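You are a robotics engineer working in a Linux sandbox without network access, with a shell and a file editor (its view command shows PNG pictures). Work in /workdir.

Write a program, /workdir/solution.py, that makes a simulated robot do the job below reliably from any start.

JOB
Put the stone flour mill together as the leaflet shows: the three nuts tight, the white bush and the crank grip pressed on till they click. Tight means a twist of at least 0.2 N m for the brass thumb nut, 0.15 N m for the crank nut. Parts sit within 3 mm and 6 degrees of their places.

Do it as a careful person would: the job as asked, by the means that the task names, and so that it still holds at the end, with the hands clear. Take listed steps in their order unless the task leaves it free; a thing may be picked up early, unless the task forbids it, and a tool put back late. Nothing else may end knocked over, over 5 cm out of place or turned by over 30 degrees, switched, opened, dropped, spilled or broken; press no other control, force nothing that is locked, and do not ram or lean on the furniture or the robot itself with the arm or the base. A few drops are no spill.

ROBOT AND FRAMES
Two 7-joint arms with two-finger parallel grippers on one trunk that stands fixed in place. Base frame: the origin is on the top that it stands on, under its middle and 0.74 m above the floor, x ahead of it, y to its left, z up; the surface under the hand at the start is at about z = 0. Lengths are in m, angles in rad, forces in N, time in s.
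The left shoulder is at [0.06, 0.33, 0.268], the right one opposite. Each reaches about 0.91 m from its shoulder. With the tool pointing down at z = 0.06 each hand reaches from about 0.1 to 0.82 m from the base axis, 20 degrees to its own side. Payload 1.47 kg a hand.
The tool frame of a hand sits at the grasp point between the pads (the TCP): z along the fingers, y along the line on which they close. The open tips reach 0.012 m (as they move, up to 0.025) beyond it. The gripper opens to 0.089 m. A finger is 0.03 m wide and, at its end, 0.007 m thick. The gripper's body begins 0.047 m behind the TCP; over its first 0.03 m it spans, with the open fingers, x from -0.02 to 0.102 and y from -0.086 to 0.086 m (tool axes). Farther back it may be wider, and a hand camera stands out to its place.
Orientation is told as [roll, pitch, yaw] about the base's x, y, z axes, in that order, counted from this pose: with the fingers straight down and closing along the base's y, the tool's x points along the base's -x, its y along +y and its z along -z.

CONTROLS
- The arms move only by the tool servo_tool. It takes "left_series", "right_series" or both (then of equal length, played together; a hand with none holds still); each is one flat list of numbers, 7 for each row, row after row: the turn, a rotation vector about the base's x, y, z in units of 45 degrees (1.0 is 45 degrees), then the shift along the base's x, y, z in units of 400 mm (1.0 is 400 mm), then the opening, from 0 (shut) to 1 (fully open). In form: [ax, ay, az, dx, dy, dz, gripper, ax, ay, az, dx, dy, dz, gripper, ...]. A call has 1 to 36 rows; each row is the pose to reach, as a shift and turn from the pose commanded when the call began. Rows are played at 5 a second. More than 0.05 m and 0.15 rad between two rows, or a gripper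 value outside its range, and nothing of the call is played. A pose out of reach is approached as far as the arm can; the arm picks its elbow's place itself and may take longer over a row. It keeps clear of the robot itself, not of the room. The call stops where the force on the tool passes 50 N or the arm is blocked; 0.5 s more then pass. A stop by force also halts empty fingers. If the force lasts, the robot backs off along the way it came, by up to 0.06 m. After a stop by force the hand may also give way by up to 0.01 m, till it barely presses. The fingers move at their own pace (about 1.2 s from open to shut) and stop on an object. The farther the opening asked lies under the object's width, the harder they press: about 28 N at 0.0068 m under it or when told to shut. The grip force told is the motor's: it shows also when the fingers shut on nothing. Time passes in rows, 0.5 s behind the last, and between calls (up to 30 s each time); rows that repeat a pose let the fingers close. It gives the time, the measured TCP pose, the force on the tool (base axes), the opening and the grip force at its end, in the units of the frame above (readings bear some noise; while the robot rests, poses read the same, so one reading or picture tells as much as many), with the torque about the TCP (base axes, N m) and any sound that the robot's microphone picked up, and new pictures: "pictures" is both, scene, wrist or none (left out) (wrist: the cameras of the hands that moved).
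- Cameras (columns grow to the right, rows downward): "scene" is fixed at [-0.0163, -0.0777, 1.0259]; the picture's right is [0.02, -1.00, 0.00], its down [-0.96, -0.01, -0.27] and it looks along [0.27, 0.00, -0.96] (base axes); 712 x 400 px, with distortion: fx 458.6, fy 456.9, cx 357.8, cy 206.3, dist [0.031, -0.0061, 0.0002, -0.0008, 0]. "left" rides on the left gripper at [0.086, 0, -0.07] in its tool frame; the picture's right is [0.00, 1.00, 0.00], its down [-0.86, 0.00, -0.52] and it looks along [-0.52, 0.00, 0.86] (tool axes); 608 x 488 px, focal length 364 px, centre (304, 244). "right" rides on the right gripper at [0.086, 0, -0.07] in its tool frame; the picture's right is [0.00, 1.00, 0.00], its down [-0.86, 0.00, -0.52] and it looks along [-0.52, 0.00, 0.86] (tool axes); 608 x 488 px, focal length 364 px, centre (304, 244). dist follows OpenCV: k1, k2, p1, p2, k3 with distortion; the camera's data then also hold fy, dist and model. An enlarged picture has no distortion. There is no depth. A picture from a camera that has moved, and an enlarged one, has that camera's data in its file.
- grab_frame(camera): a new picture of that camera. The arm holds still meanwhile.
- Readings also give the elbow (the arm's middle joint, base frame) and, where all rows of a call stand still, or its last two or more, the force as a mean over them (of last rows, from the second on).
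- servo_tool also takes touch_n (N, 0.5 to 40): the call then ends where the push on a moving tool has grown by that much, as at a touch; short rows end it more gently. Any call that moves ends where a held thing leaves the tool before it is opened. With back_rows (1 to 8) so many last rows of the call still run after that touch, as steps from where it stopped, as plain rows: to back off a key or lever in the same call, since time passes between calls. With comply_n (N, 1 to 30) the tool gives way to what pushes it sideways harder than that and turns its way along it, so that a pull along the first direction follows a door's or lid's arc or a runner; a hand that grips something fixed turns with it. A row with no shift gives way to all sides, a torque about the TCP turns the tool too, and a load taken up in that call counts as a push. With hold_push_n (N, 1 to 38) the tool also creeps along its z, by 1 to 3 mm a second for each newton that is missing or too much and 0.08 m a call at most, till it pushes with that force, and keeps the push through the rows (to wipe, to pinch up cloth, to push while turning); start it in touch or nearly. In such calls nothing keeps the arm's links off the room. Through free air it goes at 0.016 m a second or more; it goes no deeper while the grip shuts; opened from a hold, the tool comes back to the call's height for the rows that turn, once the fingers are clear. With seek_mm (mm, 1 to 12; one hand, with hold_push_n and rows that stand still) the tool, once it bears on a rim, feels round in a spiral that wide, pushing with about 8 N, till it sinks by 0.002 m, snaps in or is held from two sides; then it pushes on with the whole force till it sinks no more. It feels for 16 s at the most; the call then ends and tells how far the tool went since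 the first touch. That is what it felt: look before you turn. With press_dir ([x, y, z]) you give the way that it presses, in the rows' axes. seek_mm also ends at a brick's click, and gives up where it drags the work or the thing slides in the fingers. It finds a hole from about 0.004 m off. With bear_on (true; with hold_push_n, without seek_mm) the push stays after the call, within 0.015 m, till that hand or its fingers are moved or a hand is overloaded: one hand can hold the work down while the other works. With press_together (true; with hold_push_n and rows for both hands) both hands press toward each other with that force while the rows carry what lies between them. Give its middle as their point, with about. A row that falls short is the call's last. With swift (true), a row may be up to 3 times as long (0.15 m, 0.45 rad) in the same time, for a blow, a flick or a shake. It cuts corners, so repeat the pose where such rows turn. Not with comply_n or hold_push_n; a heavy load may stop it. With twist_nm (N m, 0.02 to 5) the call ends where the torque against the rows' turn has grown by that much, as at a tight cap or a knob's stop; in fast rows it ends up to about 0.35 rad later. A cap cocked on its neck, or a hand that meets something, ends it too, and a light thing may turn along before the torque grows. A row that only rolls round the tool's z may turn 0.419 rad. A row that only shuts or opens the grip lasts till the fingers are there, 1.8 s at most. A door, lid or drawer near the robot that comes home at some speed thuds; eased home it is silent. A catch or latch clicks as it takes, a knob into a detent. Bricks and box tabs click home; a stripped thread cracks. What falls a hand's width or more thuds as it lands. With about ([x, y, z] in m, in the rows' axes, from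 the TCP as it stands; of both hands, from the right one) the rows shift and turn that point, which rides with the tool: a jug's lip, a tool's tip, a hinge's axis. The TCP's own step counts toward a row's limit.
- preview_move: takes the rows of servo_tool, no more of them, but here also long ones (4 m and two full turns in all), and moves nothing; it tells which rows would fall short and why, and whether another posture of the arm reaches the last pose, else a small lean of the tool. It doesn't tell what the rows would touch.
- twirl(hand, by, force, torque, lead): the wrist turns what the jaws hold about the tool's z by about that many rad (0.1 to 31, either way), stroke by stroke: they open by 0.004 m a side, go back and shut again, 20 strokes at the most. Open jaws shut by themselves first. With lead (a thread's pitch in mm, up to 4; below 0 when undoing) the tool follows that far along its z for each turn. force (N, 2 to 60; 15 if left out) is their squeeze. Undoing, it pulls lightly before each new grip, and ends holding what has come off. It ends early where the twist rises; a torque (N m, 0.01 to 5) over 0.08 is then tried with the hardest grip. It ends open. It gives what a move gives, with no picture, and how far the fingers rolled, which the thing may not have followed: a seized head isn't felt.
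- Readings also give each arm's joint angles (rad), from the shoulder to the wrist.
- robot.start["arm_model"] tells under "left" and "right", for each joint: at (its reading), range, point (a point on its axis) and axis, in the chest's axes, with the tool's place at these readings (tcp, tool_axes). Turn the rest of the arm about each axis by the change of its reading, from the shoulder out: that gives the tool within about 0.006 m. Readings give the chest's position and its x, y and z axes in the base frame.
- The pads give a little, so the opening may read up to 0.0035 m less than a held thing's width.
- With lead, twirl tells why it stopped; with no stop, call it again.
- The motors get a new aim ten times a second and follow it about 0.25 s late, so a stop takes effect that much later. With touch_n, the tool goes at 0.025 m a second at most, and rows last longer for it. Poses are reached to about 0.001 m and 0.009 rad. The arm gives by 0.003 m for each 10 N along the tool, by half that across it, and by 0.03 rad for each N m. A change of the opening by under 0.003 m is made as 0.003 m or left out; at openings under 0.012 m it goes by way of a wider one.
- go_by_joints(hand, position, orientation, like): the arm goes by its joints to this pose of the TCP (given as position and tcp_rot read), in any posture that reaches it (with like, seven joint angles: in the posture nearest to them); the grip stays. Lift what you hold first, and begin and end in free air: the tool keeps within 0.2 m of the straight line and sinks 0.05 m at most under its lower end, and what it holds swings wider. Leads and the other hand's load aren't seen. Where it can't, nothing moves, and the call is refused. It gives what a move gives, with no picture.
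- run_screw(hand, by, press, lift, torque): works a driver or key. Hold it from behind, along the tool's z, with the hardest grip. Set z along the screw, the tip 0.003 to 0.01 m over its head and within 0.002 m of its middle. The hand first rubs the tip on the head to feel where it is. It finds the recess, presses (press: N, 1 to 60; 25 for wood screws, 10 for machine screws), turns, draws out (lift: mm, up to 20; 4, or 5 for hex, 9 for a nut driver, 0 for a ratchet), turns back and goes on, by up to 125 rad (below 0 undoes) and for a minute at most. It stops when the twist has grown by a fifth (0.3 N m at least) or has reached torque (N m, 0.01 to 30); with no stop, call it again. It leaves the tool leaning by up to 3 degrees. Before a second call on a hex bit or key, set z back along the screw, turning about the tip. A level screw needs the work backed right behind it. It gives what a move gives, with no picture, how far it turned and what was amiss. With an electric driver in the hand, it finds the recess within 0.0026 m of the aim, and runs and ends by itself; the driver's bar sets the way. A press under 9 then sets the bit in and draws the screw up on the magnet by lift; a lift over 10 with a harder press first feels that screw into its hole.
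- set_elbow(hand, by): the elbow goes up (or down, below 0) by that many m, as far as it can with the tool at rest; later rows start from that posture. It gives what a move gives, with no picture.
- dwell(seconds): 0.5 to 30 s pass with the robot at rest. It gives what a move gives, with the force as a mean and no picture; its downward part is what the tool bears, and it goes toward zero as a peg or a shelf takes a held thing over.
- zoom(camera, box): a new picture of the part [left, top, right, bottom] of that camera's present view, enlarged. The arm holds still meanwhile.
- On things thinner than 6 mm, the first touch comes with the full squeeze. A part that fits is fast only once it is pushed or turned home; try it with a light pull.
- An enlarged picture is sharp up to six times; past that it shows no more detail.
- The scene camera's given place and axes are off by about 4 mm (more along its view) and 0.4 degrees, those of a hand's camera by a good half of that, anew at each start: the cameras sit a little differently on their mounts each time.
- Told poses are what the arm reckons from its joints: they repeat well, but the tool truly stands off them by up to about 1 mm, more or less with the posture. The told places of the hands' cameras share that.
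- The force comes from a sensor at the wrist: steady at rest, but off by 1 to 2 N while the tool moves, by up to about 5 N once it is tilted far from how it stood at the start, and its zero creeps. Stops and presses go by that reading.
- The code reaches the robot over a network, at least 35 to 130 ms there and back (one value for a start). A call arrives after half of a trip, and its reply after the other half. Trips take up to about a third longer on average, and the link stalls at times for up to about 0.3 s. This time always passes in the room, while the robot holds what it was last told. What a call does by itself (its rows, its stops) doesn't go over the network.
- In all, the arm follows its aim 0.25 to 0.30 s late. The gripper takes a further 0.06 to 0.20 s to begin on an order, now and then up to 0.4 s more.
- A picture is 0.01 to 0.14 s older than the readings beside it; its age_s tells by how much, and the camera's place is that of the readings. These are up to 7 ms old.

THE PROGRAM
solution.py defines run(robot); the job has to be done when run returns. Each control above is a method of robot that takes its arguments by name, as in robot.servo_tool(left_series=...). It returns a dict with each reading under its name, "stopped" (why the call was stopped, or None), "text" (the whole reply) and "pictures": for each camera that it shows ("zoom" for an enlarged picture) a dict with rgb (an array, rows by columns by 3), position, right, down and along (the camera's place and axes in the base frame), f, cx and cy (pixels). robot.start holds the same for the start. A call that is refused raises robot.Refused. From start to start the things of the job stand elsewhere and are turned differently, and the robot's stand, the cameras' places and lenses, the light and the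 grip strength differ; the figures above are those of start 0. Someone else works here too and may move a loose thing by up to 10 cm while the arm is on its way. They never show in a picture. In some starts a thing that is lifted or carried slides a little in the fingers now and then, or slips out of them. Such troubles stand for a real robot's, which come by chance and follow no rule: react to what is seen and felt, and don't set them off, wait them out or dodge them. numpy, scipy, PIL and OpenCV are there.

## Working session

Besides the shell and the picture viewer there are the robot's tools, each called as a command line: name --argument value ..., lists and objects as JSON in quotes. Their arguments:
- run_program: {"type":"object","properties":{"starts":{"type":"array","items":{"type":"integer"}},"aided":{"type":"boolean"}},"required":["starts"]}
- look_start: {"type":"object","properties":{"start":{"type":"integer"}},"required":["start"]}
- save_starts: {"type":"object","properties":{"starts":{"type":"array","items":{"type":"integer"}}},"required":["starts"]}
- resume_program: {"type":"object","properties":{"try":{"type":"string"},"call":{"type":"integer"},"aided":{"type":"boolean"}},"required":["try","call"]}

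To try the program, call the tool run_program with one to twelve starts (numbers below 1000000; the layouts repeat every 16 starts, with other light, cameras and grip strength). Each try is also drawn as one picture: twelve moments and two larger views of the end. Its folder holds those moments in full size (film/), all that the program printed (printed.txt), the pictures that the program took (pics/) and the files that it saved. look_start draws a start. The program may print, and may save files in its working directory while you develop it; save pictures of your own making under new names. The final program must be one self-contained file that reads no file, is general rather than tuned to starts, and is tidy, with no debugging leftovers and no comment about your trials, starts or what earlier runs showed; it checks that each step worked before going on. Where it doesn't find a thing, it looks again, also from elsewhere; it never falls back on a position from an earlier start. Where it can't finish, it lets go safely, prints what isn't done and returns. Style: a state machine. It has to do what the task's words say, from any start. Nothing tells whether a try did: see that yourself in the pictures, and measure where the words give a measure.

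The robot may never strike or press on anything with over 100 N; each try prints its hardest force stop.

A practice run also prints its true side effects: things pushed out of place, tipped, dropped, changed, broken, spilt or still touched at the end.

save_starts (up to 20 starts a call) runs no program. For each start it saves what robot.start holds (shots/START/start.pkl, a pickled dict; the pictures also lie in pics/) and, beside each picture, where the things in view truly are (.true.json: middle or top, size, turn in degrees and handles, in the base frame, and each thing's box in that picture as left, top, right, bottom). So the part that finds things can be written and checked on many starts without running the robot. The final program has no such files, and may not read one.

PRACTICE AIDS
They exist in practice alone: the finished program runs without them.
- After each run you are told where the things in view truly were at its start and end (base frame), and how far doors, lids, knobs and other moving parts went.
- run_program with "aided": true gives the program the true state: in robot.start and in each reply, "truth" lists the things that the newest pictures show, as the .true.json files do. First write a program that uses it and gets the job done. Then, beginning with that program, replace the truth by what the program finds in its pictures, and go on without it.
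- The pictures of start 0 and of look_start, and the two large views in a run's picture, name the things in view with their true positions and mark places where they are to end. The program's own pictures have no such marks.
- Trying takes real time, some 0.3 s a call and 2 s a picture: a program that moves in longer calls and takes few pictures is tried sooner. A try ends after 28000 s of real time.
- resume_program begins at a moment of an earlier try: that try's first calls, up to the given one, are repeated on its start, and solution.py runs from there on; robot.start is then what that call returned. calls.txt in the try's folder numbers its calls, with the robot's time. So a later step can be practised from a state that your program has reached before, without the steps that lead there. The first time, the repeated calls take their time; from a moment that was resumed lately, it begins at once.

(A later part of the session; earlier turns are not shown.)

```bash
cd /workdir/work; cat src/b_vision.py devlog.py build.py ed.py dry.py
```

```text
# ---------------------------------------------------------------- fitting models to pictures

class View:
    """A picture with its camera, and the bodies that ride in front of that camera."""

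    def __init__(self, picture, pose, bodies=()):
        self.pose = pose
        self.rgb = np.ascontiguousarray(picture["rgb"], np.uint8)
        self.f = float(picture["f"])
        self.centre = np.array([picture["cx"], picture["cy"]], float) - 0.5
        self.size = np.array(self.rgb.shape[1::-1])
        self.bodies = list(bodies)

    def project(self, points):
        q = (np.asarray(points) - self.pose.p) @ self.pose.R
        return q[..., :2] * (self.f / np.maximum(q[..., 2:], 1e-3)) + self.centre

    def rays(self, pixels):
        q = (np.asarray(pixels, float) - self.centre) / self.f
        return np.concatenate([q, np.ones_like(q[..., :1])], -1) @ self.pose.R.T

    def on_level(self, pixels, z):
        rays = self.rays(pixels)
        return self.pose.p + rays * ((z - self.pose.p[2]) / np.minimum(rays[..., 2:], -1e-6))

    def shows(self, pixels, margin=3):
        return np.all((pixels >= margin) & (pixels < self.size - 1 - margin), axis=-1)

    def cut(self, points, margin):
        """The part of the picture round some points."""
        pixels, pad = self.project(points), margin / abs(self.grain(np.mean(points, axis=0)))
        low = np.clip(pixels.min(0) - pad, 0, self.size - 16).astype(int)
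        high = np.clip(pixels.max(0) + pad, low + 16, self.size).astype(int)
        cx, cy = self.centre + 0.5 - low
        return View({"rgb": self.rgb[low[1]:high[1], low[0]:high[0]], "f": self.f, "cx": cx, "cy": cy},
                    self.pose, self.bodies)

    def grain(self, point):
        """The width of a pixel at a point."""
        return float((point - self.pose.p) @ self.pose.R[:, 2]) / self.f


def sampled(image, pixels):
    grid = np.asarray(pixels, np.float32)
    values = cv2.remap(image, grid.reshape(len(grid), -1, 2), None, cv2.INTER_LINEAR,
                       borderMode=cv2.BORDER_REPLICATE)
    return values.reshape(grid.shape[:-1] + image.shape[2:])


class Edges:
    """How sharply a picture changes across any line, with soft shading taken out."""

    def __init__(self, rgb, blur):
        tone = np.log(rgb.astype(np.float32) + 40)
        band = cv2.GaussianBlur(tone, (0, 0), blur) - cv2.GaussianBlur(tone, (0, 0), 3 * blur)
        self.gx, self.gy = (cv2.Sobel(band, -1, *d, scale=blur / 8) for d in ((1, 0), (0, 1)))
        noise = float(np.median(np.linalg.norm(self.gx[::4, ::4], axis=-1)))
        self.faint = max(3.5 * noise, 0.008)

    def across(self, pixels, normals):
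        change = sampled(self.gx, pixels) * normals[..., :1] + sampled(self.gy, pixels) * normals[..., 1:]
        return np.linalg.norm(change, axis=-1) / self.faint

    def fan(self, count):
        """The clearness (0 to 1) of edges at every pixel, for so many directions of the normal."""
        xx, yy, xy = (np.einsum("ijk,ijk->ij", a, b) / self.faint ** 2
                      for a, b in ((self.gx, self.gx), (self.gy, self.gy), (self.gx, self.gy)))
        layers = []
        for angle in np.arange(count) * math.pi / count:
            c, s = math.cos(angle), math.sin(angle)
            across = c * c * xx + s * s * yy + 2 * c * s * xy
            strength = np.sqrt(np.maximum(2 * across - xx - yy, 0))
            layers.append(strength / (strength + 2.0))
        return np.array(layers, np.float32)


@dataclass
class Freedom:
    """How far a pose may be off: shifts and turns along three axes, to search and to trust."""
    search: tuple
    spread: tuple
    turns: tuple = ((0.0, 0.0, 0.0),)
    axes: np.ndarray = field(default_factory=lambda: np.eye(3))


@dataclass
class Fit:
    pose: Pose
    share: float
    count: int


def contour(solids, pose, view, step, bodies=()):
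    """The model's edge points in sight: their places, pixels and normals in the picture."""
    pieces = [piece for solid in solids for piece in solid.edges(pose.inverse(view.pose.p), step)]
    points = pose(np.vstack([piece[0] for piece in pieces]))
    ways = np.vstack([piece[1] for piece in pieces]) @ pose.R.T
    pixels = view.project(points)
    runs = view.project(points + 0.1 * MM * ways) - pixels
    keep = view.shows(pixels) & (np.linalg.norm(runs, axis=1) > 0.02 * MM / view.grain(pose.p))
    keep[keep] = ~hidden(points[keep], view.pose.p, [(solids, pose), *bodies, *view.bodies])
    return points[keep], pixels[keep], unit(runs[keep])[:, ::-1] * (1, -1)


def flow(view, points, directions):
    """How the pixels of points move per metre along directions."""
    still = view.project(points)
    return np.stack([(view.project(points + 1e-5 * d) - still) / 1e-5 for d in directions], axis=-1)


def extent(solids):
    low, high = np.min([s.low for s in solids], 0), np.max([s.high for s in solids], 0)
    return (low + high) / 2, float(np.linalg.norm(high - low)) / 2


def search_pose(solids, pose, view, freedom, bodies, cell):
    """The pose, out of a grid of shifts and the given turns, that the picture's edges bear out best."""
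    middle, radius = extent(solids)
    shrink = min(1.0, view.grain(pose(middle)) / (0.7 * cell))
    size = np.maximum(np.round(view.size * shrink).astype(int), 8)
    fan = Edges(cv2.resize(view.rgb, tuple(size), interpolation=cv2.INTER_AREA), 1.0).fan(8)
    ranges = [np.arange(-round(r / cell), round(r / cell) + 1) * cell for r in freedom.search]
    shifts = np.stack(np.meshgrid(*ranges), -1).reshape(-1, 3)
    best = (-1.0, pose)
    for turn in freedom.turns:
        R = turned(freedom.axes @ turn) @ pose.R
        trial = Pose(pose(middle) - R @ middle, R)
        points, pixels, normals = contour(solids, trial, view, max(radius / 14, MM), bodies)
        if len(points) < 12:
            continue
        layer = np.round(np.arctan2(normals[:, 1], normals[:, 0]) * 8 / math.pi).astype(int) % 8
        moves = flow(view, points, freedom.axes.T)
        for chunk in np.array_split(shifts, len(shifts) // 800 + 1):
            at = ((pixels[..., None] + moves @ chunk.T + 0.5) * (size / view.size)[:, None]).astype(np.int32)
            rows, columns = np.clip(at[:, 1], 0, size[1] - 1), np.clip(at[:, 0], 0, size[0] - 1)
            scores = fan[layer[:, None], rows, columns].mean(0)
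            if scores.max() > best[0]:
                best = (scores.max(), trial.shifted(freedom.axes @ chunk[scores.argmax()]))
    return best[1]


def nearest_edges(edges, pixels, normals, reach):
    """For each point, the offset (pixels) to the likeliest edge across it, and that edge's clearness."""
    offsets = np.arange(-math.ceil(reach) - 1, math.ceil(reach) + 1.1, 0.5)
    strength = edges.across(pixels[:, None] + offsets[:, None] * normals[:, None], normals[:, None])
    before, here, after = strength[:, :-2], strength[:, 1:-1], strength[:, 2:]
    peaks = (here >= before) & (here > after)
    worth = peaks * here / (here + 2.0) * np.exp(-(offsets[1:-1] / reach) ** 2)
    i, j = np.arange(len(pixels)), worth.argmax(1)
    bend = np.minimum(before[i, j] - 2 * here[i, j] + after[i, j], -1e-6)
    fine = np.clip(0.5 * (before[i, j] - after[i, j]) / bend, -0.5, 0.5)
    return offsets[j + 1] + 0.5 * fine, peaks[i, j] * here[i, j] ** 2 / (here[i, j] ** 2 + 1)


def fit_model(solids, pose, views, freedom, bodies=(), pivot=None):
    """Fits a model's edges to pictures, from a guess that may be off by the given freedom."""
    middle, radius = extent(solids)
    pivot = middle if pivot is None else pivot
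    if any(freedom.search) or len(freedom.turns) > 1:
        pose = search_pose(solids, pose, views[0], freedom, bodies, max(0.5 * MM, views[0].grain(pose.p)))
    guess = pose
    spread = np.maximum(np.array(freedom.spread, float), 1e-7)
    maps = [Edges(view.rgb, float(np.clip(0.1 * MM / view.grain(pose(middle)), 0.8, 1.4))) for view in views]
    share, count = 0.0, 0
    for reach in (0.8 * MM, 0.6 * MM, 0.4 * MM, 0.3 * MM, 0.25 * MM, 0.25 * MM):
        rows, misses, weights, hits = [], [], [], []
        for view, edges in zip(views, maps):
            points, pixels, normals = contour(solids, pose, view, max(radius / 35, 0.4 * MM), bodies)
            if len(points) < 12:
                continue
            grain = view.grain(pose(middle))
            span = max(reach / grain, 1.5)
            offsets, clearness = nearest_edges(edges, pixels, normals, span)
            levers = points - pose(pivot)
            motions = [*freedom.axes.T, *(np.cross(axis, levers) for axis in freedom.axes.T)]
            rows.append(np.einsum("nk,nkj->nj", normals, flow(view, points, motions)))
            misses.append(offsets)
            scatter = max(0.5, 0.04 * MM / grain) * math.sqrt(max(len(points) / 40, 1))
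            weights.append(clearness / (1 + (2.5 * offsets / span) ** 2) / scatter ** 2)
            hits.append((clearness > 0.5) & (np.abs(offsets) < 0.7 * span))
        if not rows:
            return Fit(guess, 0.0, 0)
        J, miss, weight, hit = map(np.concatenate, (rows, misses, weights, hits))
        off = np.concatenate([pose(pivot) - guess(pivot), turn_of(pose.R @ guess.R.T)])
        off = (off.reshape(2, 3) @ freedom.axes).ravel()
        step = np.linalg.solve(J.T @ (J * weight[:, None]) + np.diag(spread ** -2),
                               J.T @ (weight * miss) - off / spread ** 2)
        R = turned(freedom.axes @ step[3:]) @ pose.R
        pose = Pose(pose(pivot) + freedom.axes @ step[:3] - R @ pivot, R)
        share, count = float(hit.mean()), len(hit)
    return Fit(pose, share, count)
# ---- development harness: overlays, call counting, checkpoints
import os, glob, pickle, time, sys
np.set_printoptions(precision=2, suppress=True, linewidth=200)
os.makedirs('fits', exist_ok=True); os.makedirs('states', exist_ok=True)
_T0, _LIMIT, _SURVEYS = time.time(), 5400, 4
_dev = dict(n=0, calls=0, t=0.0, key=None)
def snap(view, tag, solids=None, pose=None, bodies=(), guess=None):
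    im = view.rgb[:, :, ::-1].copy()
    if solids is not None:
        step = max(0.7e-3, 4 * view.grain(pose.p))
        for u, v in contour(solids, pose, view, step, bodies)[1]:
            im[int(round(v)), int(round(u))] = im[int(round(v)), int(round(u)) - 1] = (0, 0, 255)
    _dev['n'] += 1
    name = '%03d_%s' % (_dev['n'], tag.replace(' ', '_'))
    cv2.putText(im, name, (4, 18), 0, 0.6, (0, 255, 255), 2)
    cv2.imwrite('fits/%s.jpg' % name, im, [cv2.IMWRITE_JPEG_QUALITY, 93])
_fit_model = fit_model
def fit_model(solids, pose, views, freedom, bodies=(), pivot=None):
    fit = _fit_model(solids, pose, views, freedom, bodies, pivot)
    kinds = [k for k in globals().values() if isinstance(k, Kind) and any(s in k.solids for s in solids)]
    if kinds and _dev.get('snaps', True):
        snap(views[0], kinds[0].name, solids, fit.pose, bodies)
        m = kinds[0].middle
        print('    fit %03d %-12s d %s turn %s share %.2f n %d' % (_dev['n'], kinds[0].name, (fit.pose(m) - pose(m)) @ freedom.axes / MM, np.degrees(turn_of(fit.pose.R @ pose.R.T) @ freedom.axes).round(1), fit.share, fit.count))
    return fit
class Counted:
    def __init__(self, robot):
        self._robot, self.start, self.Refused = robot, robot.start, robot.Refused
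    def __getattr__(self, name):
        def call(**kw):
            _dev['calls'] += 1
            try:
                reply = getattr(self._robot, name)(**kw)
            except self.Refused as e:
                _dev['calls'] -= 1
                print('REFUSED', name, {k: np.array(v) for k, v in kw.items() if 'series' not in k}, _dev.get(kw.get('hand')), str(e)[:300]); raise
            odd = {k: v for k, v in reply.items() if k not in ('text', 'pictures', 'stopped', 't', 'head pan, tilt', 'chest position', 'chest axes') and 'joints allow' not in k and 'times; it has' not in k and 'mean force' not in k and 'touch' not in k and 'as much as was asked' not in str(v)
                   and k.split('_', 1)[-1] not in ('position', 'tcp_rot', 'wrist_force', 'moment', 'gripper_width', 'gripper_force', 'joint angles', 'elbow')}
            if odd and name not in ('zoom', 'preview_move', 'grab_frame'): print('    !! call', _dev['calls'], name, str(odd)[:330])
            if 't' in reply and 'left_position' in reply:
                _dev['t'], _dev['key'] = reply['t'], _key(reply)
                for s in SIDES: _dev[s] = np.array(reply[s + '_joint angles'])
            return reply
        return call
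def _key(reply):
    return '%.2f_%.3f' % (reply['t'], sum(reply['left_joint angles']) + 2 * sum(reply['right_joint angles']))
class _Saver(pickle.Pickler):
    def persistent_id(self, obj):
        if isinstance(obj, Counted): return 'robot'
        if isinstance(obj, Step) and obj in LEAFLET: return 'step:%d' % LEAFLET.index(obj)
        if isinstance(obj, Kind) or (isinstance(obj, type) and obj.__module__ == Pose.__module__):
            for name, value in globals().items():
                if value is obj: return 'global:' + name
class _Loader(pickle.Unpickler):
    def persistent_load(self, key):
        if key == 'robot': return self.robot
        return LEAFLET[int(key[5:])] if key.startswith('step:') else globals()[key[7:]]
def checkpoint(job, tag=''):
    if _dev['key']:
        with open('states/%s.pkl' % _dev['key'], 'wb') as f: _Saver(f).dump((job, _dev['calls'], _dev['n']))
        print('[call %d t %.0f] %s' % (_dev['calls'], _dev['t'], tag))
def restored(robot):
    if robot.start.get('t', 0) > 0:
        paths = sorted(glob.glob('/workdir/runs/*/states/*.pkl'), reverse=True)
        here = np.array(_key(robot.start).split('_'), float)
        path = min(paths, key=lambda p: round(np.abs(np.array(os.path.basename(p)[:-4].split('_'), float) - here) @ (1, 20), 1))
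        print('here', here)
        with open(path, 'rb') as f:
            loader = _Loader(f); loader.robot = robot
            job, _dev['calls'], _dev['n'] = loader.load()
        print('restored', path)
        return job

def _trace(name):
    method = getattr(Job, name)
    def traced(self):
        if name in ('choose',): checkpoint(self)
        t0 = time.process_time(); _dev['snaps'] = name != 'survey'
        print('%s  [call %d t %.0f real %.0f]' % (name.upper(), _dev['calls'], _dev['t'], time.time() - _T0), flush=True)
        if time.time() - _T0 > _LIMIT or (name == 'survey' and self.surveys >= _SURVEYS): print('DEV STOP'); return None
        try:
            nxt = method(self)
        finally:
            dt = time.process_time() - t0
            if dt > 1.5: print('    cpu %.1f' % dt)
        e = self.errand
        if name == 'survey':
            for t in self.room.loose + [t for t in self.room.things if t.kind is BASE]: print('    thing %-12s' % t.kind.name, t.middle / MM, 'yaw %.0f lean %.2f' % (math.degrees(t.pose.yaw), t.pose.lean))
        if name == 'choose' and nxt is State.LOCATE:
            tool = e.thing.pose @ e.grasp
            print('  errand', e.thing.kind.name, e.arm.side, 'from', e.thing.middle / MM, 'to', 'SEAT' if e.step else e.goal.p / MM, 'ease %.2f' % e.ease, 'w %.1f' % (e.hold.width / MM),
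                  'lean %.2f' % (math.pi - tool.lean), 'q7 %.1f %.1f' % (e.arm.posture(tool)[0][6], e.arm.posture(e.goal @ e.grasp)[0][6]))
        if name == 'grasp': print('    width %.1f' % (e.arm.width / MM), 'F', e.arm.force, 'grip', e.arm.reply[e.arm.side + '_gripper_force'], 'off', (e.arm.in_hand.p - e.grasp.inverse.p) / MM)
        if name in ('insert', 'slide') and e.arm.load: print('    at', (self.room.base.pose.inverse @ e.arm.load.pose).p / MM, 'seat', self.step.at / MM, 'F', e.arm.force)
        return nxt
    setattr(Job, name, traced)
for _s in State:
    if hasattr(Job, _s.name.lower()): _trace(_s.name.lower())
_twirl, _servo, _clamp = Arm.twirl, Arm.servo, Job.clamp_crank
def _traced_twirl(self, *a):
    r = _twirl(self, *a); print('    twirl z %.1f q7 %.2f' % (self.tool.p[2] / MM, self.joints[6]), 'F', self.force, self.reply['stopped']); return r
def _traced_servo(self, rows, **o):
    _servo(self, rows, **o)
    if sys._getframe(1).f_code.co_name == 'lean': print('    lean', self.tool.p / MM, 'F', self.force)
    elif self.reply['stopped'] is None and (np.linalg.norm(self.tool.p - rows[-1].p) > 6 * MM or self.tool.angle_to(rows[-1]) > 0.04): print('    !! short', self.side, (self.tool.p - rows[-1].p) / MM, rows[-1].p, 'angle %.2f' % self.tool.angle_to(rows[-1]), self.joints)
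def _traced_clamp(self, *a):
    r = _clamp(self, *a); arm = r[0]
    print('    clamp', arm.side, 'w %.1f' % (arm.width / MM), 'F', arm.force, 'grip', arm.reply[arm.side + '_gripper_force'], 'joints', arm.joints)
    snap(arm.view_of(arm.picture()), 'clamp'); return r
Arm.twirl, Arm.servo, Job.clamp_crank = _traced_twirl, _traced_servo, _traced_clamp
_roll, _twice = Arm.roll, Job.sight_twice
def _traced_roll(self, angle, *a, **o):
    t0 = time.time(); r = _roll(self, angle, *a, **o)
    if o: print('    roll %.1f' % angle, r, 'z %.1f w %.1f q7 %.2f' % (self.tool.p[2] / MM, self.width / MM, self.joints[6]), 'F', self.force, 'M', np.array(self.reply[self.side + '_moment']), 't %.0f real %.0f' % (_dev['t'], time.time() - t0), self.reply['stopped'], flush=True)
    return r
def _traced_twice(self, arm, thing):
    p = thing.pose.p; _twice(self, arm, thing); print('    twice', (thing.pose.p - p) / MM, 'z %.1f' % (thing.pose.p[2] / MM))
Arm.roll, Job.sight_twice = _traced_roll, _traced_twice
def run(robot):
    robot = Counted(robot)
    job = restored(robot)
    job.run(State.CHOOSE) if job else Job(robot).run()
#!/usr/bin/env python3
"""build.py [extra files...] -> /workdir/solution.py"""
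import sys, glob, os
here = os.path.dirname(os.path.abspath(__file__))
text = ''.join(open(f).read() for f in sorted(glob.glob(here + '/src/*.py')))
for f in sys.argv[1:]:
    text += '\n\n' + open(os.path.join(here, f)).read()
open('/workdir/solution.py', 'w').write(text)
print(len(text.splitlines()), 'lines')
def sub(fn, old, new):
    s = open(fn).read()
    assert s.count(old) == 1, (fn, old, s.count(old))
    open(fn, 'w').write(s.replace(old, new))
def between(fn, a, b, new):
    s = open(fn).read()
    i = s.index(a); j = s.index(b, i) if b else len(s)
    open(fn, 'w').write(s[:i] + new + s[j:])
A, B, C, D, E, F, G, H = ('/workdir/work/src/%s.py' % n for n in 'a_geometry b_vision c_parts d_arm e_room f_find g_plan h_job'.split())
from why import *
import sys, traceback
class Dry(Job):
    def sight(self, arm, thing, search, turns=()): return True
    def sight_twice(self, arm, thing): pass
    def mind_load(self, arm): pass
    def measure(self, thing, guess, view, search): return Fit(guess, 1.0, 100)
    @staticmethod
    def measure_load(arm, view, guess, search=0.0): return Fit(guess, 1.0, 100)
    @staticmethod
    def run_down(arm, nut): arm.wind_to(0.0)
    def survey(self):
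        if self.surveys: print('   RESURVEY'); self.setbacks[self.step] += 99; return State.LEAVE
        self.surveys = 1
        self.room.clutter, clutter = UNKNOWN_TABLE, self.room.clutter
        for arm in self.arms: self.photograph(arm)
        self.room.clutter = clutter
        return State.CHOOSE
    def grasp(self):
        self.robot.widths = self.errand.hold.width
        r = super().grasp(); self.robot.widths = None; return r
    def choose(self):
        t0 = time.process_time(); r = super().choose(); e = self.errand; dt = time.process_time() - t0
        if r is State.SURVEY and VERBOSE:
            for thing in [t for t in self.room.loose if t.kind is self.step.kind]:
                sp = self.planner.spaces((thing,)); print('   thing at', thing.middle, 'axis', thing.pose.R[:, 2], 'base', self.room.base.pose.p)
                for p in self.planner.picks(thing, sp, True)[:8]:
                    t = thing.pose @ p.grasp
                    print('     ', p.arm.side, 'lean %.2f ease %.2f' % (math.pi - t.lean, p.ease), why(sp[p.arm], t, hand_points(p.hold.opening)))
        if r is State.LOCATE:
            tool = e.thing.pose @ e.grasp
            if not e.step or e.ease < 0.5 or dt > 5:
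                print('  ', self.step.kind.name + ':', e.thing.kind.name, e.arm.side, 'from', e.thing.middle[:2].round(2), 'to', 'SEAT' if e.step else (e.goal.p[:2].round(2), round(math.degrees(e.goal.yaw))), 'ease %.2f' % e.ease, 'w %.0f' % (e.hold.width / MM), 'lean %.2f' % (math.pi - tool.lean), 'cpu %.0f' % dt, flush=True)
            if e.ease < 0.5 and VERBOSE:
                sp = Space(self.room, e.arm, (e.thing,))
                print('        pick ', why(sp, tool, hand_points(e.hold.opening)))
                print('        place', why(sp, e.goal.raised(0.01 if e.step else 0) @ e.grasp, hand_points(e.hold.opening)))
            self.trips += 1
        return r
    def insert(self):
        e = self.errand; e.arm.move(self.goal(self.step.onto) @ e.arm.in_hand.inverse); return State.CHECK
    slide = insert
    def clamp_crank(self, width, nut):
        self.robot.widths = width; r = super().clamp_crank(width, nut); self.robot.widths = None; return r
    def travel(self, arm, goal):
        try: super().travel(arm, goal)
        except Trouble:
            print('   NO ROUTE', arm.side, arm.aim.p, '->', goal.p, 'load', arm.load and arm.load.kind.name, 'comfort %.2f' % Space(self.room, arm).comfort(goal), sys._getframe(1).f_code.co_name); raise
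Arm.shots = lambda self, p: print('   shots', len(p)) if len(p) < 8 else None
Arm.close_view = lambda self, *a: None
Arm.twirl = lambda self, *a: True
Arm.lean = lambda self, *a: True
Arm.clicked = True
VERBOSE = len(sys.argv) > 2
_print = print
def print(*a, **k):
    if not (isinstance(a[0], str) and any(w in a[0] for w in (': in place', ': tight', 'clicked home', 'not done'))): _print(*a, **k)
Job.note_setback.__globals__['print'] = print
for s in map(int, sys.argv[1].split(',')):
    rb = Kin(s); job = Dry(rb); job.trips = 0; job.room = saved_room(s, job.arms); job.planner = Planner(job.room); t0 = time.time()
    print('layout', s)
    try: job.run()
    except Exception: traceback.print_exc(file=sys.stdout)
    print('   => finished', job.finished, 'trips', job.trips, 'sim %.0f calls %d cpu %.0f' % (rb.t, rb.calls, time.time() - t0), flush=True)
```

```bash
cd /workdir/work; cat src/f_find.py; cat sv.py fake.py ls.py
```

```text
# ---------------------------------------------------------------- finding things on the table

CLUTTER_TOP = 0.27


def tones(view):
    """A picture's lightness and hue on a log scale, and where it is even."""
    tone = cv2.GaussianBlur(np.log(view.rgb.astype(np.float32) + 20), (0, 0), 0.9)
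    light = tone.mean(axis=2)
    slope = np.hypot(*(cv2.Sobel(light, -1, *d, scale=1 / 8) for d in ((1, 0), (0, 1))))
    return light, tone - light[..., None], slope < 0.012 + 2.2 * np.percentile(slope[::4, ::4], 30)


def patches(mask):
    """The connected patches of a mask, as labels and the size of each."""
    _, labels, stats, _ = cv2.connectedComponentsWithStats(mask.astype(np.uint8), connectivity=4)
    return labels, stats[:, cv2.CC_STAT_AREA] * (np.arange(len(stats)) > 0)


def table_grey(views):
    """The table's lightness and hue as one camera shows them: those of the largest even, grey patch."""
    greys = []
    for light, hue, even in map(tones, views):
        labels, sizes = patches(even & (light > 4.2) & (np.abs(hue).max(axis=2) < 0.16))
        patch = labels == sizes.argmax()
        greys.append([np.median(light[patch]), *np.median(hue[patch], axis=0)])
    return np.median(greys, axis=0)


class Shot:
    """A wide view of the table: where it shows bare table, and all colours as they differ from the table's.
    The robot's own links, given as points, are never taken for table."""

    def __init__(self, view, grey, links=()):
        light, hue, even = tones(view)
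        light, hue = light - grey[0], hue - grey[1:].astype(np.float32)
        plain = (even & (np.linalg.norm(hue, axis=2) < 0.025) & (light > -0.7) & (light < 0.35)).astype(np.uint8)
        for point in links:
            if view.grain(point) > 0.05 / view.f:
                cv2.circle(plain, np.round(view.project(point)).astype(int).tolist(), int(0.07 / view.grain(point)), 0, -1)
        grain = view.pose.p[2] / view.f
        gap = cv2.getStructuringElement(cv2.MORPH_ELLIPSE, (1 + 2 * round(5 * MM / grain),) * 2)
        labels, sizes = patches(cv2.morphologyEx(plain, cv2.MORPH_OPEN, gap))
        self.view, self.bare = view, (sizes * grain ** 2 > 0.004)[labels].astype(np.uint8)
        light -= np.median(light[self.bare > 0]) if self.bare.any() else 0.0
        self.colours = np.dstack([light, hue[..., 0], hue[..., 2]]).astype(np.float16)

    def colour_of(self, thing):
        pixels = self.view.project(thing.corners)
        low, high = np.maximum(pixels.min(0), 0), np.minimum(pixels.max(0), self.view.size - 1)
        grid = np.stack(np.meshgrid(*np.linspace(low, high, 22).T), -1).reshape(-1, 2)
        on_it = hidden(self.view.on_level(grid, -MM), self.view.pose.p, [(thing.kind.solids, thing.pose)])
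        columns, rows = np.round(grid[on_it] if on_it.any() else grid).astype(int).T
        return np.median(self.colours[rows, columns].astype(float), axis=0)

    def sight_of(self, thing):
        """The share of a part that is in the picture and clear of the fingers."""
        points, view = np.vstack([thing.corners, (thing.corners + thing.middle) / 2]), self.view
        return np.mean(view.shows(view.project(points), 0) & ~hidden(points, view.pose.p, view.bodies))

    def sees_through(self, thing):
        pixel = self.view.project(thing.middle)
        return bool(self.view.shows(pixel) and self.bare[int(pixel[1]), int(pixel[0])])

    def confirm(self, agreed):
        """Keeps only the bare patches that other pictures bear out in good part."""
        labels, sizes = patches(self.bare)
        self.bare &= (np.bincount(labels.ravel(), agreed.ravel()) > 0.25 * sizes)[labels]

    def forget(self, thing):
        """Counts a part, with the shadow round it, as bare table, unless something else hides it."""
        near, round_it = np.zeros((2, *self.bare.shape), np.uint8)
        for outline in outlines(thing.kind, thing.pose, self.view.project):
            for mask, width in ((near, 0.018), (round_it, 0.05)):
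                cv2.fillPoly(mask, [outline], 1)
                cv2.polylines(mask, [outline], True, 1, max(1, int(width / max(self.view.grain(thing.pose.p), 1e-4))))
        if 3 * np.sum(self.bare[round_it > near]) > np.sum(round_it > near):
            self.bare |= near


def outlines(kind, pose, project):
    """Polygons that together cover a part in a picture or on a map."""
    for solid in kind.solids:
        if not isinstance(solid, Wire):
            pixels = np.round(project(pose(solid_points(solid)))).astype(np.int32)
            is_plate = isinstance(solid, Prism) and solid.high[2] < 0.01 and abs(pose.R[2, 2]) > 0.9
            yield from np.split(pixels, 2) if is_plate else [cv2.convexHull(pixels)]


class Chart:
    """A grid over the table; rows run along y and columns along x."""

    def __init__(self, cell):
        self.cell, self.low = cell, np.array([-0.04, -0.84])
        self.size = [round(0.88 / cell), round(1.68 / cell)]

    def place(self, columns, rows):
        return self.low[0] + self.cell * columns, self.low[1] + self.cell * rows

    def warp(self, view, z):
        """The mapping from a picture to the grid, laid at this height."""
        pixels = (view.size * np.array([(0.3, 0.3), (0.7, 0.3), (0.7, 0.7), (0.3, 0.7)])).astype(np.float32)
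        cells = (view.on_level(pixels, z)[:, :2] - self.low) / self.cell
        return cv2.getPerspectiveTransform(pixels, cells.astype(np.float32))

    def empty(self, shots, z):
        """How many pictures see through each cell, at this height, to bare table."""
        return sum(cv2.warpPerspective(shot.bare, self.warp(shot.view, z), self.size, flags=cv2.INTER_NEAREST)
                   for shot in shots)


def guises(kind, fallen):
    """How a part may be met on the table: as it is laid out or, if it has fallen, any way up."""
    on_side, upside_down = turned((0.0, math.pi / 2 - 0.048 * (kind is GRIP), 0.0)), turned((0.0, math.pi, 0.0))
    attitudes = [np.eye(3)] if fallen or kind not in (GRIP, SHAFT) else []
    if kind is GRIP or (fallen and kind is not BASE and kind.height > 0.3 * (kind.high - kind.low)[1]):
        attitudes.append(on_side)
    if fallen and kind in (DRAWER, RUNNER, NUT, HOPPER, LID, BUSH, CRANK_NUT, GRIP):
        attitudes.append(upside_down)
    return [Thing(kind, resting(kind, R)) for R in attitudes] + [Thing(HOLDER, Pose())] * (kind is SHAFT)


def candidates(guise, shots, chart):
    """The places where an island in the bare table has about the outline of a part, the likeliest first."""
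    kind, body = guise.kind, max(guise.kind.solids, key=lambda solid: np.prod(solid.high - solid.low))
    filled = np.float32(chart.empty(shots, 0.7 * guise.pose(solid_points(body))[:, 2].max()) == 0)
    half = int((extent(kind.solids)[1] + 0.016) / chart.cell)
    poses = [guise.pose.spun(yaw, 0 * UP) for yaw in np.arange(0, guise.period - 0.01, TURN / 24)]
    poses = poses if guise.period > SIXTH else [guise.pose]
    score, which = np.zeros_like(filled), np.zeros(filled.shape, np.uint8)
    for number, pose in enumerate(poses):
        shape = np.zeros((2 * half + 1,) * 2, np.uint8)
        for outline in outlines(kind, pose, lambda points: points[:, :2] / chart.cell + half):
            cv2.fillPoly(shape, [outline], 1)
        outside = cv2.distanceTransform(1 - shape, cv2.DIST_L2, 3) * chart.cell
        core, rim = outside <= 2.5 * MM, (outside > 6 * MM) & (outside < 14 * MM)
        match = cv2.filter2D(filled, -1, (core / core.sum() - rim / rim.sum()).astype(np.float32))
        which[match > score], score = number, np.maximum(score, match)
    while score.max() > 0.3:
        _, peak, _, (column, row) = cv2.minMaxLoc(score)
        cv2.circle(score, (column, row), int(0.016 / chart.cell), 0.0, -1)
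        yield peak, Thing(kind, poses[which[row, column]].shifted((*chart.place(column, row), 0)))


def likeness(thing, shots):
    """Sets a candidate's place right, and tells how well the nearest pictures bear out its edges and colour."""
    kind = thing.kind
    shots = sorted((shot for shot in shots if shot.sight_of(thing) > 0.4),
                   key=lambda shot: np.linalg.norm(thing.middle - shot.view.pose.p) - shot.sight_of(thing))[:4]

    def off_colour():
        misses = [np.linalg.norm((shot.colour_of(thing) - kind.colour) / kind.shades) for shot in shots]
        return np.percentile(misses, 25) if shots else math.inf

    if off_colour() > 4:
        return 0.0
    turns = np.radians(range(-12, 13, 3) if thing.period > SIXTH else (0,))
    spread = (5 * MM, 5 * MM, 0, 0, 0, 0.1 * (len(turns) > 1))
    freedom = Freedom((9 * MM, 9 * MM, 0), spread, [(0, 0, turn) for turn in turns])
    views = [shot.view.cut(thing.corners, 0.02) for shot in shots]
    poses = [search_pose(kind.solids, thing.pose, view, freedom, (), view.grain(thing.pose.p)) for view in views]
    middles = np.array([pose(kind.middle) for pose in poses])
    scatter = np.linalg.norm(middles - np.median(middles, axis=0), axis=1)
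    fit = fit_model(kind.solids, poses[scatter.argmin()], views, Freedom((0, 0, 0), spread))
    thing.pose = fit.pose
    return fit.share - 0.15 * max(off_colour() - 1, 0) - 0.02 * np.median(scatter) / MM - 0.15 / len(views)


def overlap(a, b):
    points = [np.vstack([thing.pose(part_points(thing.kind)), thing.middle * (1, 1, 0)]) for thing in (a, b)]
    return min(clearance(points[0], b.columns), clearance(points[1], a.columns)) < -4 * MM


def proposals(kind, known, fallen, shots):
    """Candidates for a part, each with a score, leaving out what stands where known things do."""
    for guise in guises(kind, fallen):
        fresh = ((outline, thing) for outline, thing in candidates(guise, shots, Chart(2 * MM))
                 if not any(overlap(thing, other) for other in known))
        for outline, thing in itertools.islice(fresh, int(8 + 0.2 / extent(kind.solids)[1])):
            yield likeness(thing, shots) + 0.5 * outline - 0.1 * (thing.pose.lean > 3), thing


def find_parts(wanted, known, room, shots, least):
    """Shares the likely places out among the wanted parts. The kit's parts lie together, so what lies far from
    the rest counts for less, and so does a place where a close look did not find the part."""
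    found = sorted(((score, kind, thing) for kind in dict.fromkeys(wanted)
                    for score, thing in proposals(kind, known, room.upset, shots) if score > least),
                   key=lambda entry: -entry[0])
    if not found:
        return []
    centre = np.median([thing.middle for thing in known or [entry[2] for entry in found[:12]]], axis=0)
    places, worth, choices = [], np.zeros((len(wanted), len(found))), {}
    for score, kind, thing in found:
        score -= max(apart(thing.middle, centre) - 0.45, 0) + least
        score -= 0.15 * sum(other.kind is kind and apart(other.middle, thing.middle) < 0.012 for other in room.doubts)
        place = next((i for i, other in enumerate(places) if overlap(thing, other)), len(places))
        places += [thing] * (place == len(places))
        for row in (row for row, other in enumerate(wanted) if other is kind and score > worth[row, place]):
            worth[row, place], choices[row, place] = score, thing
    return [choices[pair] for pair in zip(*linear_sum_assignment(worth, maximize=True)) if pair in choices]


def lettered_way(base, shots):
    """The base's pose or its half turn, whichever has the bright lettering over the drawer's opening."""
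    strip = level(np.mgrid[-40:41:2, -41:-28:2].reshape(2, -1).T, 47) * MM

    def brightness(pose):
        return sum(np.mean(sampled(shot.view.rgb, shot.view.project(pose(strip))))
                   for shot in shots if shot.sight_of(base) > 0.9)

    return max((base.pose, base.pose.spun(math.pi)), key=brightness)


def camera_tilts(albums, things):
    """For each camera's album of shots, the small turn about the finger tips that makes them all agree on where
    the parts are. The parts are moved to those places."""
    tips, sightings = MOUNT.inverse((0, 0, tip_length(OPEN))), []
    freedom = Freedom((5 * MM, 5 * MM, 0), (5 * MM, 5 * MM, 0, 0, 0, 0))
    for (camera, album), (number, thing) in itertools.product(enumerate(albums), enumerate(things)):
        for view in (shot.view for shot in album if shot.sight_of(thing) == 1):
            fit = fit_model(thing.kind.solids, thing.pose, [view.cut(thing.corners, 0.012)], freedom)
            if fit.share > 0.5:
                sightings.append((camera, number, view.pose, view.pose.inverse(fit.pose(thing.kind.middle))))

    def unpack(values):
        turns, shifts = values[:6].reshape(2, 3) * 0.002, level(values[6:].reshape(-1, 2), 0) * 0.01
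        return [Pose(tips - turned(turn) @ tips, turned(turn)) for turn in turns], shifts

    def misses(values):
        tilts, shifts = unpack(values)
        middles = [thing.middle + shift for thing, shift in zip(things, shifts)]
        rays = [unit((pose @ tilts[camera]).inverse(middles[number])) - unit(seen)
                for camera, number, pose, seen in sightings]
        return np.concatenate([0.5 * values, np.ravel(rays) / 0.001])

    tilts, shifts = unpack(least_squares(misses, np.zeros(6 + 2 * len(things)), loss="soft_l1", ftol=1e-4).x)
    for thing, shift in zip(things, shifts):
        thing.pose = thing.pose.shifted(shift)
    return tilts


def map_room(room, shots):
    """Notes the bare table, and everything else that the pictures can't see through as columns of clutter."""
    chart = Chart(8 * MM)
    agreed = np.uint8(chart.empty(shots, 0.0) > 1)
    for shot in shots:
        shot.confirm(cv2.warpPerspective(agreed, chart.warp(shot.view, 0.0), shot.view.size.tolist(),
                                         flags=cv2.INTER_NEAREST | cv2.WARP_INVERSE_MAP))
        for thing in room.things:
            shot.forget(thing)
    labels, sizes = patches(chart.empty(shots, 0.0) > 0)
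    x, y = chart.place(*np.meshgrid(*map(np.arange, chart.size)))
    cells = np.stack([x, y, 0 * x], axis=-1)
    room.floor = cells[::2, ::2][((labels == sizes.argmax()) & (x > 0.1))[::2, ::2]]
    known = [*room.holder, *(piece for thing in room.things for piece in thing.columns)] or TRUNK
    standing = np.array([gaps(row, known)[0].min(axis=1) > 0.012 for row in cells]) & (x > 0.06)
    heights = np.zeros_like(x)
    for foot in (np.zeros(2), *(arm.shoulder for arm in room.arms)):
        standing &= np.hypot(x - foot[0], y - foot[1]) > 0.11
    for z in np.arange(4 * MM, CLUTTER_TOP, 0.02):
        standing &= chart.empty(shots, z) == 0
        heights[standing] = z + 0.02
    room.clutter = [column(room.floor[:, 0].max() + 0.11, 0, 1, half=(0.1, 1))]
    for i, strip in enumerate(heights.T):
        for top, run in itertools.groupby(enumerate(strip), key=lambda cell: cell[1]):
            rows = [row for row, _ in run]
            if top:
                half = np.array([1, len(rows)]) * chart.cell / 2
                room.clutter.append(column(*chart.place(i, np.mean(rows)), top, half=tuple(half)))
from dev import *
from bundle import rundir
def mounts(s):
    fn = f'/workdir/work/cache/mounts{s}.pkl'
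    if not os.path.exists(fn):
        os.makedirs('/workdir/work/cache', exist_ok=True)
        pics = load(rundir(s) + '/survey.pkl')
        m = {side: camera_mount([p for p in pics if p['side'] == side]) for side in SIDES}
        pickle.dump({k: (v.p, v.R) for k, v in m.items()}, open(fn, 'wb'))
    return {k: Pose(*v) for k, v in load(fn).items()}
def survey_views(s):
    m = mounts(s)
    return [View(p, Pose(*p['tool']) @ m[p['side']], [(fingers(p['w']), Pose(*p['tool']))]) for p in load(rundir(s) + '/survey.pkl') if p['side'] != 'scene']
def truths(s):
    out = []
    for f in glob.glob(f'/workdir/shots/{s}/pics/*.true.json'):
        for t in json.load(open(f))['things']:
            if not any(t['name'] == o['name'] and t['centre'] == o['centre'] for o in out): out.append(t)
    return out
def survey_shots(s):
    vs = survey_views(s)
    greys = [table_grey(vs[k::2]) for k in (0, 1)]
    return [Shot(v, greys[i % 2]) for i, v in enumerate(vs)]
class FakeRobot:
    def __init__(self, s): self.start = start(s)
NAMES = {'mill base': BASE, 'flour drawer': DRAWER, 'cork pad': CORK, 'bed stone': BED, 'stone spring': SPRING, 'runner stone': RUNNER, 'stone casing': CASING, 'mill pillar': PILLAR, 'mill bridge': BRIDGE,
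         'grain hopper': HOPPER, 'hopper lid': LID, 'drive shaft': SHAFT, 'mill crank': CRANK, 'crank washer': WASHER, 'brass thumb nut': NUT, 'shaft bush': BUSH, 'crank nut': CRANK_NUT, 'crank grip': GRIP}
def survey_shots(s):
    vs = survey_views(s); rb = FakeRobot(s); arms = [Arm(rb, side) for side in SIDES]
    greys = [table_grey(vs[k::2]) for k in (0, 1)]
    out = []
    for i, v in enumerate(vs):
        links = [np.linspace(a.shoulder * (1, 1, 0), a.shoulder, 9) for a in arms]
        a = arms[i % 2]; links.append(a.frames(a.posture(v.bodies[0][1])[0])[1][:5])
        out.append(Shot(v, greys[i % 2], np.vstack(links)))
    return out
KINDS = {k.name: k for k in list(globals().values()) if isinstance(k, Kind)}
def room_of(s):
    rb = FakeRobot(s); room = Room([Arm(rb, side) for side in SIDES])
    room.things = [Thing(KINDS[n], Pose(p, R)) for n, p, R in load(f'/workdir/work/cache/found{s}.pkl')]
    map_room(room, survey_shots(s))
    return room
def plan_image(room, k=400, label=''):
    im = np.full((int(0.9 * k), int(1.7 * k), 3), 255, np.uint8)
    def px(p): p = np.asarray(p); return np.round(np.stack([(0.85 - p[..., 1]) * k, (0.85 - p[..., 0]) * k], -1)).astype(np.int32)
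    for x, y, c, s, a, b, r, top in room.fixed + [foot_of(arm) for arm in room.arms]:
        g = int(220 - 200 * min(top / 0.3, 1))
        if a: cv2.fillPoly(im, [px([(x + c * u - s * v, y + s * u + c * v) for u, v in ((a + r, b + r), (-a - r, b + r), (-a - r, -b - r), (a + r, -b - r))])], (g, g, g))
        else: cv2.circle(im, px((x, y)).tolist(), int(r * k), (g, g, g), -1)
    for t in room.things:
        for o in outlines(t.kind, t.pose, px): cv2.fillPoly(im, [o], (0, 160, 0) if t.kind is BASE else (0, 0, 220))
        cv2.putText(im, {'crank nut': 'CN', 'brass nut': 'N', 'crank grip': 'G'}.get(t.kind.name, t.kind.name[:3]), (px(t.middle) + (6, -4)).tolist(), 0, 0.35, (200, 0, 0), 1)
    cv2.putText(im, label, (5, im.shape[0] - 5), 0, 0.6, (0, 0, 0), 2)
    return im

def new_survey(s):
    """Shots of the second survey, per arm."""
    d = load(glob.glob(f'/workdir/runs/02[67]_start{s + 16}')[0] + '/survey.pkl')
    fn = f'/workdir/work/cache/mounts{s + 16}.pkl'
    if not os.path.exists(fn):
        m = {side: camera_mount([p for p, _, _ in d[side]]) for side in SIDES}
        pickle.dump({k: (v.p, v.R) for k, v in m.items()}, open(fn, 'wb'))
    m = {k: Pose(*v) for k, v in load(fn).items()}
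    out = []
    for side in SIDES:
        vs = [View(p, Pose(*t) @ m[side], [(fingers(OPEN), Pose(*t))]) for p, t, _ in d[side]]
        grey = table_grey(vs)
        out.append([Shot(v, grey, l) for v, (_, _, l) in zip(vs, d[side])])
    return out
def room_of(s):
    rb = FakeRobot(s); room = Room([Arm(rb, side) for side in SIDES]); albums = new_survey(s)
    for album, tilt in zip(albums, load(f'/workdir/work/cache/tilts{s}.pkl')):
        for shot in album: shot.view.pose = shot.view.pose @ Pose(*tilt)
    shots = sum(albums, [])
    room.add([Thing(KINDS[n], Pose(p, R)) for n, p, R in load(f'/workdir/work/cache/found{s}.pkl')], shots)
    map_room(room, shots)
    return room
def saved_room(s, arms):
    fn = f'/workdir/work/cache/room{s}.pkl'
    if not os.path.exists(fn):
        r = room_of(s); pickle.dump(([(t.kind.name, t.pose.p, t.pose.R) for t in r.things], r.clutter, r.holder, r.floor), open(fn, 'wb'))
    things, clutter, holder, floor = load(fn); room = Room(arms)
    room.things, room.clutter, room.holder, room.floor = [Thing(KINDS[n], Pose(p, R)) for n, p, R in things], clutter, holder, floor
    return room
from sv import *
class Kin:
    """Kinematic stand-in: plays rows perfectly."""
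    class Refused(Exception): pass
    def __init__(self, s):
        self.start = start(s); self.state = dict(self.start); self.t = 0.0; self.calls = 0
        self.arms = {side: Arm(self, side) for side in SIDES}; self.widths = None; self.log = []
    def put(self, side, pose, width=None, joints=None):
        a = self.arms[side]; j, reach = a.posture(pose)
        if joints is not None: j = np.array(joints)
        elif abs(self.state[side + '_joint angles'][2]) > 0.01:
            j0 = np.array(self.state[side + '_joint angles'])
            def miss(q): t = a.frames(q)[0]; return np.r_[t.p - pose.p, turn_of(t.R @ pose.R.T), 0.003 * (q - j0)]
            j = least_squares(miss, j0).x
        if joints is None and np.abs(j - self.state[side + '_joint angles'])[6] > 6: print('      ?? wind jump')
        if reach < 0 or abs(j[6]) > 3.0: print('      ?? limit', side, pose.p, j, reach)
        self.state[side + '_position'] = pose.p; self.state[side + '_tcp_rot'] = Rotation.from_matrix(pose.R @ DOWN).as_euler('xyz')
        self.state[side + '_joint angles'] = j
        if width is not None: self.state[side + '_gripper_width'] = width
    def reply(self, **more):
        self.calls += 1
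        return {**self.state, 't': self.t, 'stopped': None, **more}
    def servo_tool(self, left_series=None, right_series=None, **o):
        side = 'left' if left_series else 'right'; rows = np.reshape(left_series or right_series, (-1, 7))
        pose = tool_of(self.state, side); last = rows[-1]
        prev = np.zeros(7)
        for r in rows:
            assert np.linalg.norm(r[3:6] - prev[3:6]) * 0.4 <= 0.0501, 'long row'
            prev = r
        self.t += 0.2 * len(rows) + 0.7
        self.put(side, Pose(pose.p + 0.4 * last[3:6], turned(last[:3] * math.pi / 4) @ pose.R), max(last[6] * OPEN, self.widths or 0))
        return self.reply()
    def go_by_joints(self, hand, position, orientation, like):
        self.t += 1 + 1.0 * np.abs(np.array(like) - self.state[hand + '_joint angles']).max()
        self.put(hand, Pose(position, Rotation.from_euler('xyz', orientation).as_matrix() @ DOWN), joints=like)
        return self.reply()
    def grab_frame(self, camera): return self.reply(pictures=self.start['pictures'])
    def dwell(self, seconds): return self.reply()
#!/usr/bin/env python3
"""ls.py RUN first last [cols] -> sheet of fit overlays"""
import sys, glob
from dev import *
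run = sorted(glob.glob('/workdir/runs/%s*' % sys.argv[1]))[-1]
files = sorted(glob.glob(run + '/fits/*.jpg'))
sel = []
for a in sys.argv[2].split(','):
    if a[0].isdigit():
        lo, hi = (a.split('-') * 2)[:2]
        sel += [f for f in files if int(lo) <= int(os.path.basename(f)[:3]) <= int(hi)]
    else:
        sel += [f for f in files if a in os.path.basename(f)]
cols = int(sys.argv[3]) if len(sys.argv) > 3 else 4
w = int(sys.argv[4]) if len(sys.argv) > 4 else 456
sheet([cv2.imread(f) for f in sel], cols, size=(w, w * 488 // 608))
print(len(sel), 'of', len(files))
```

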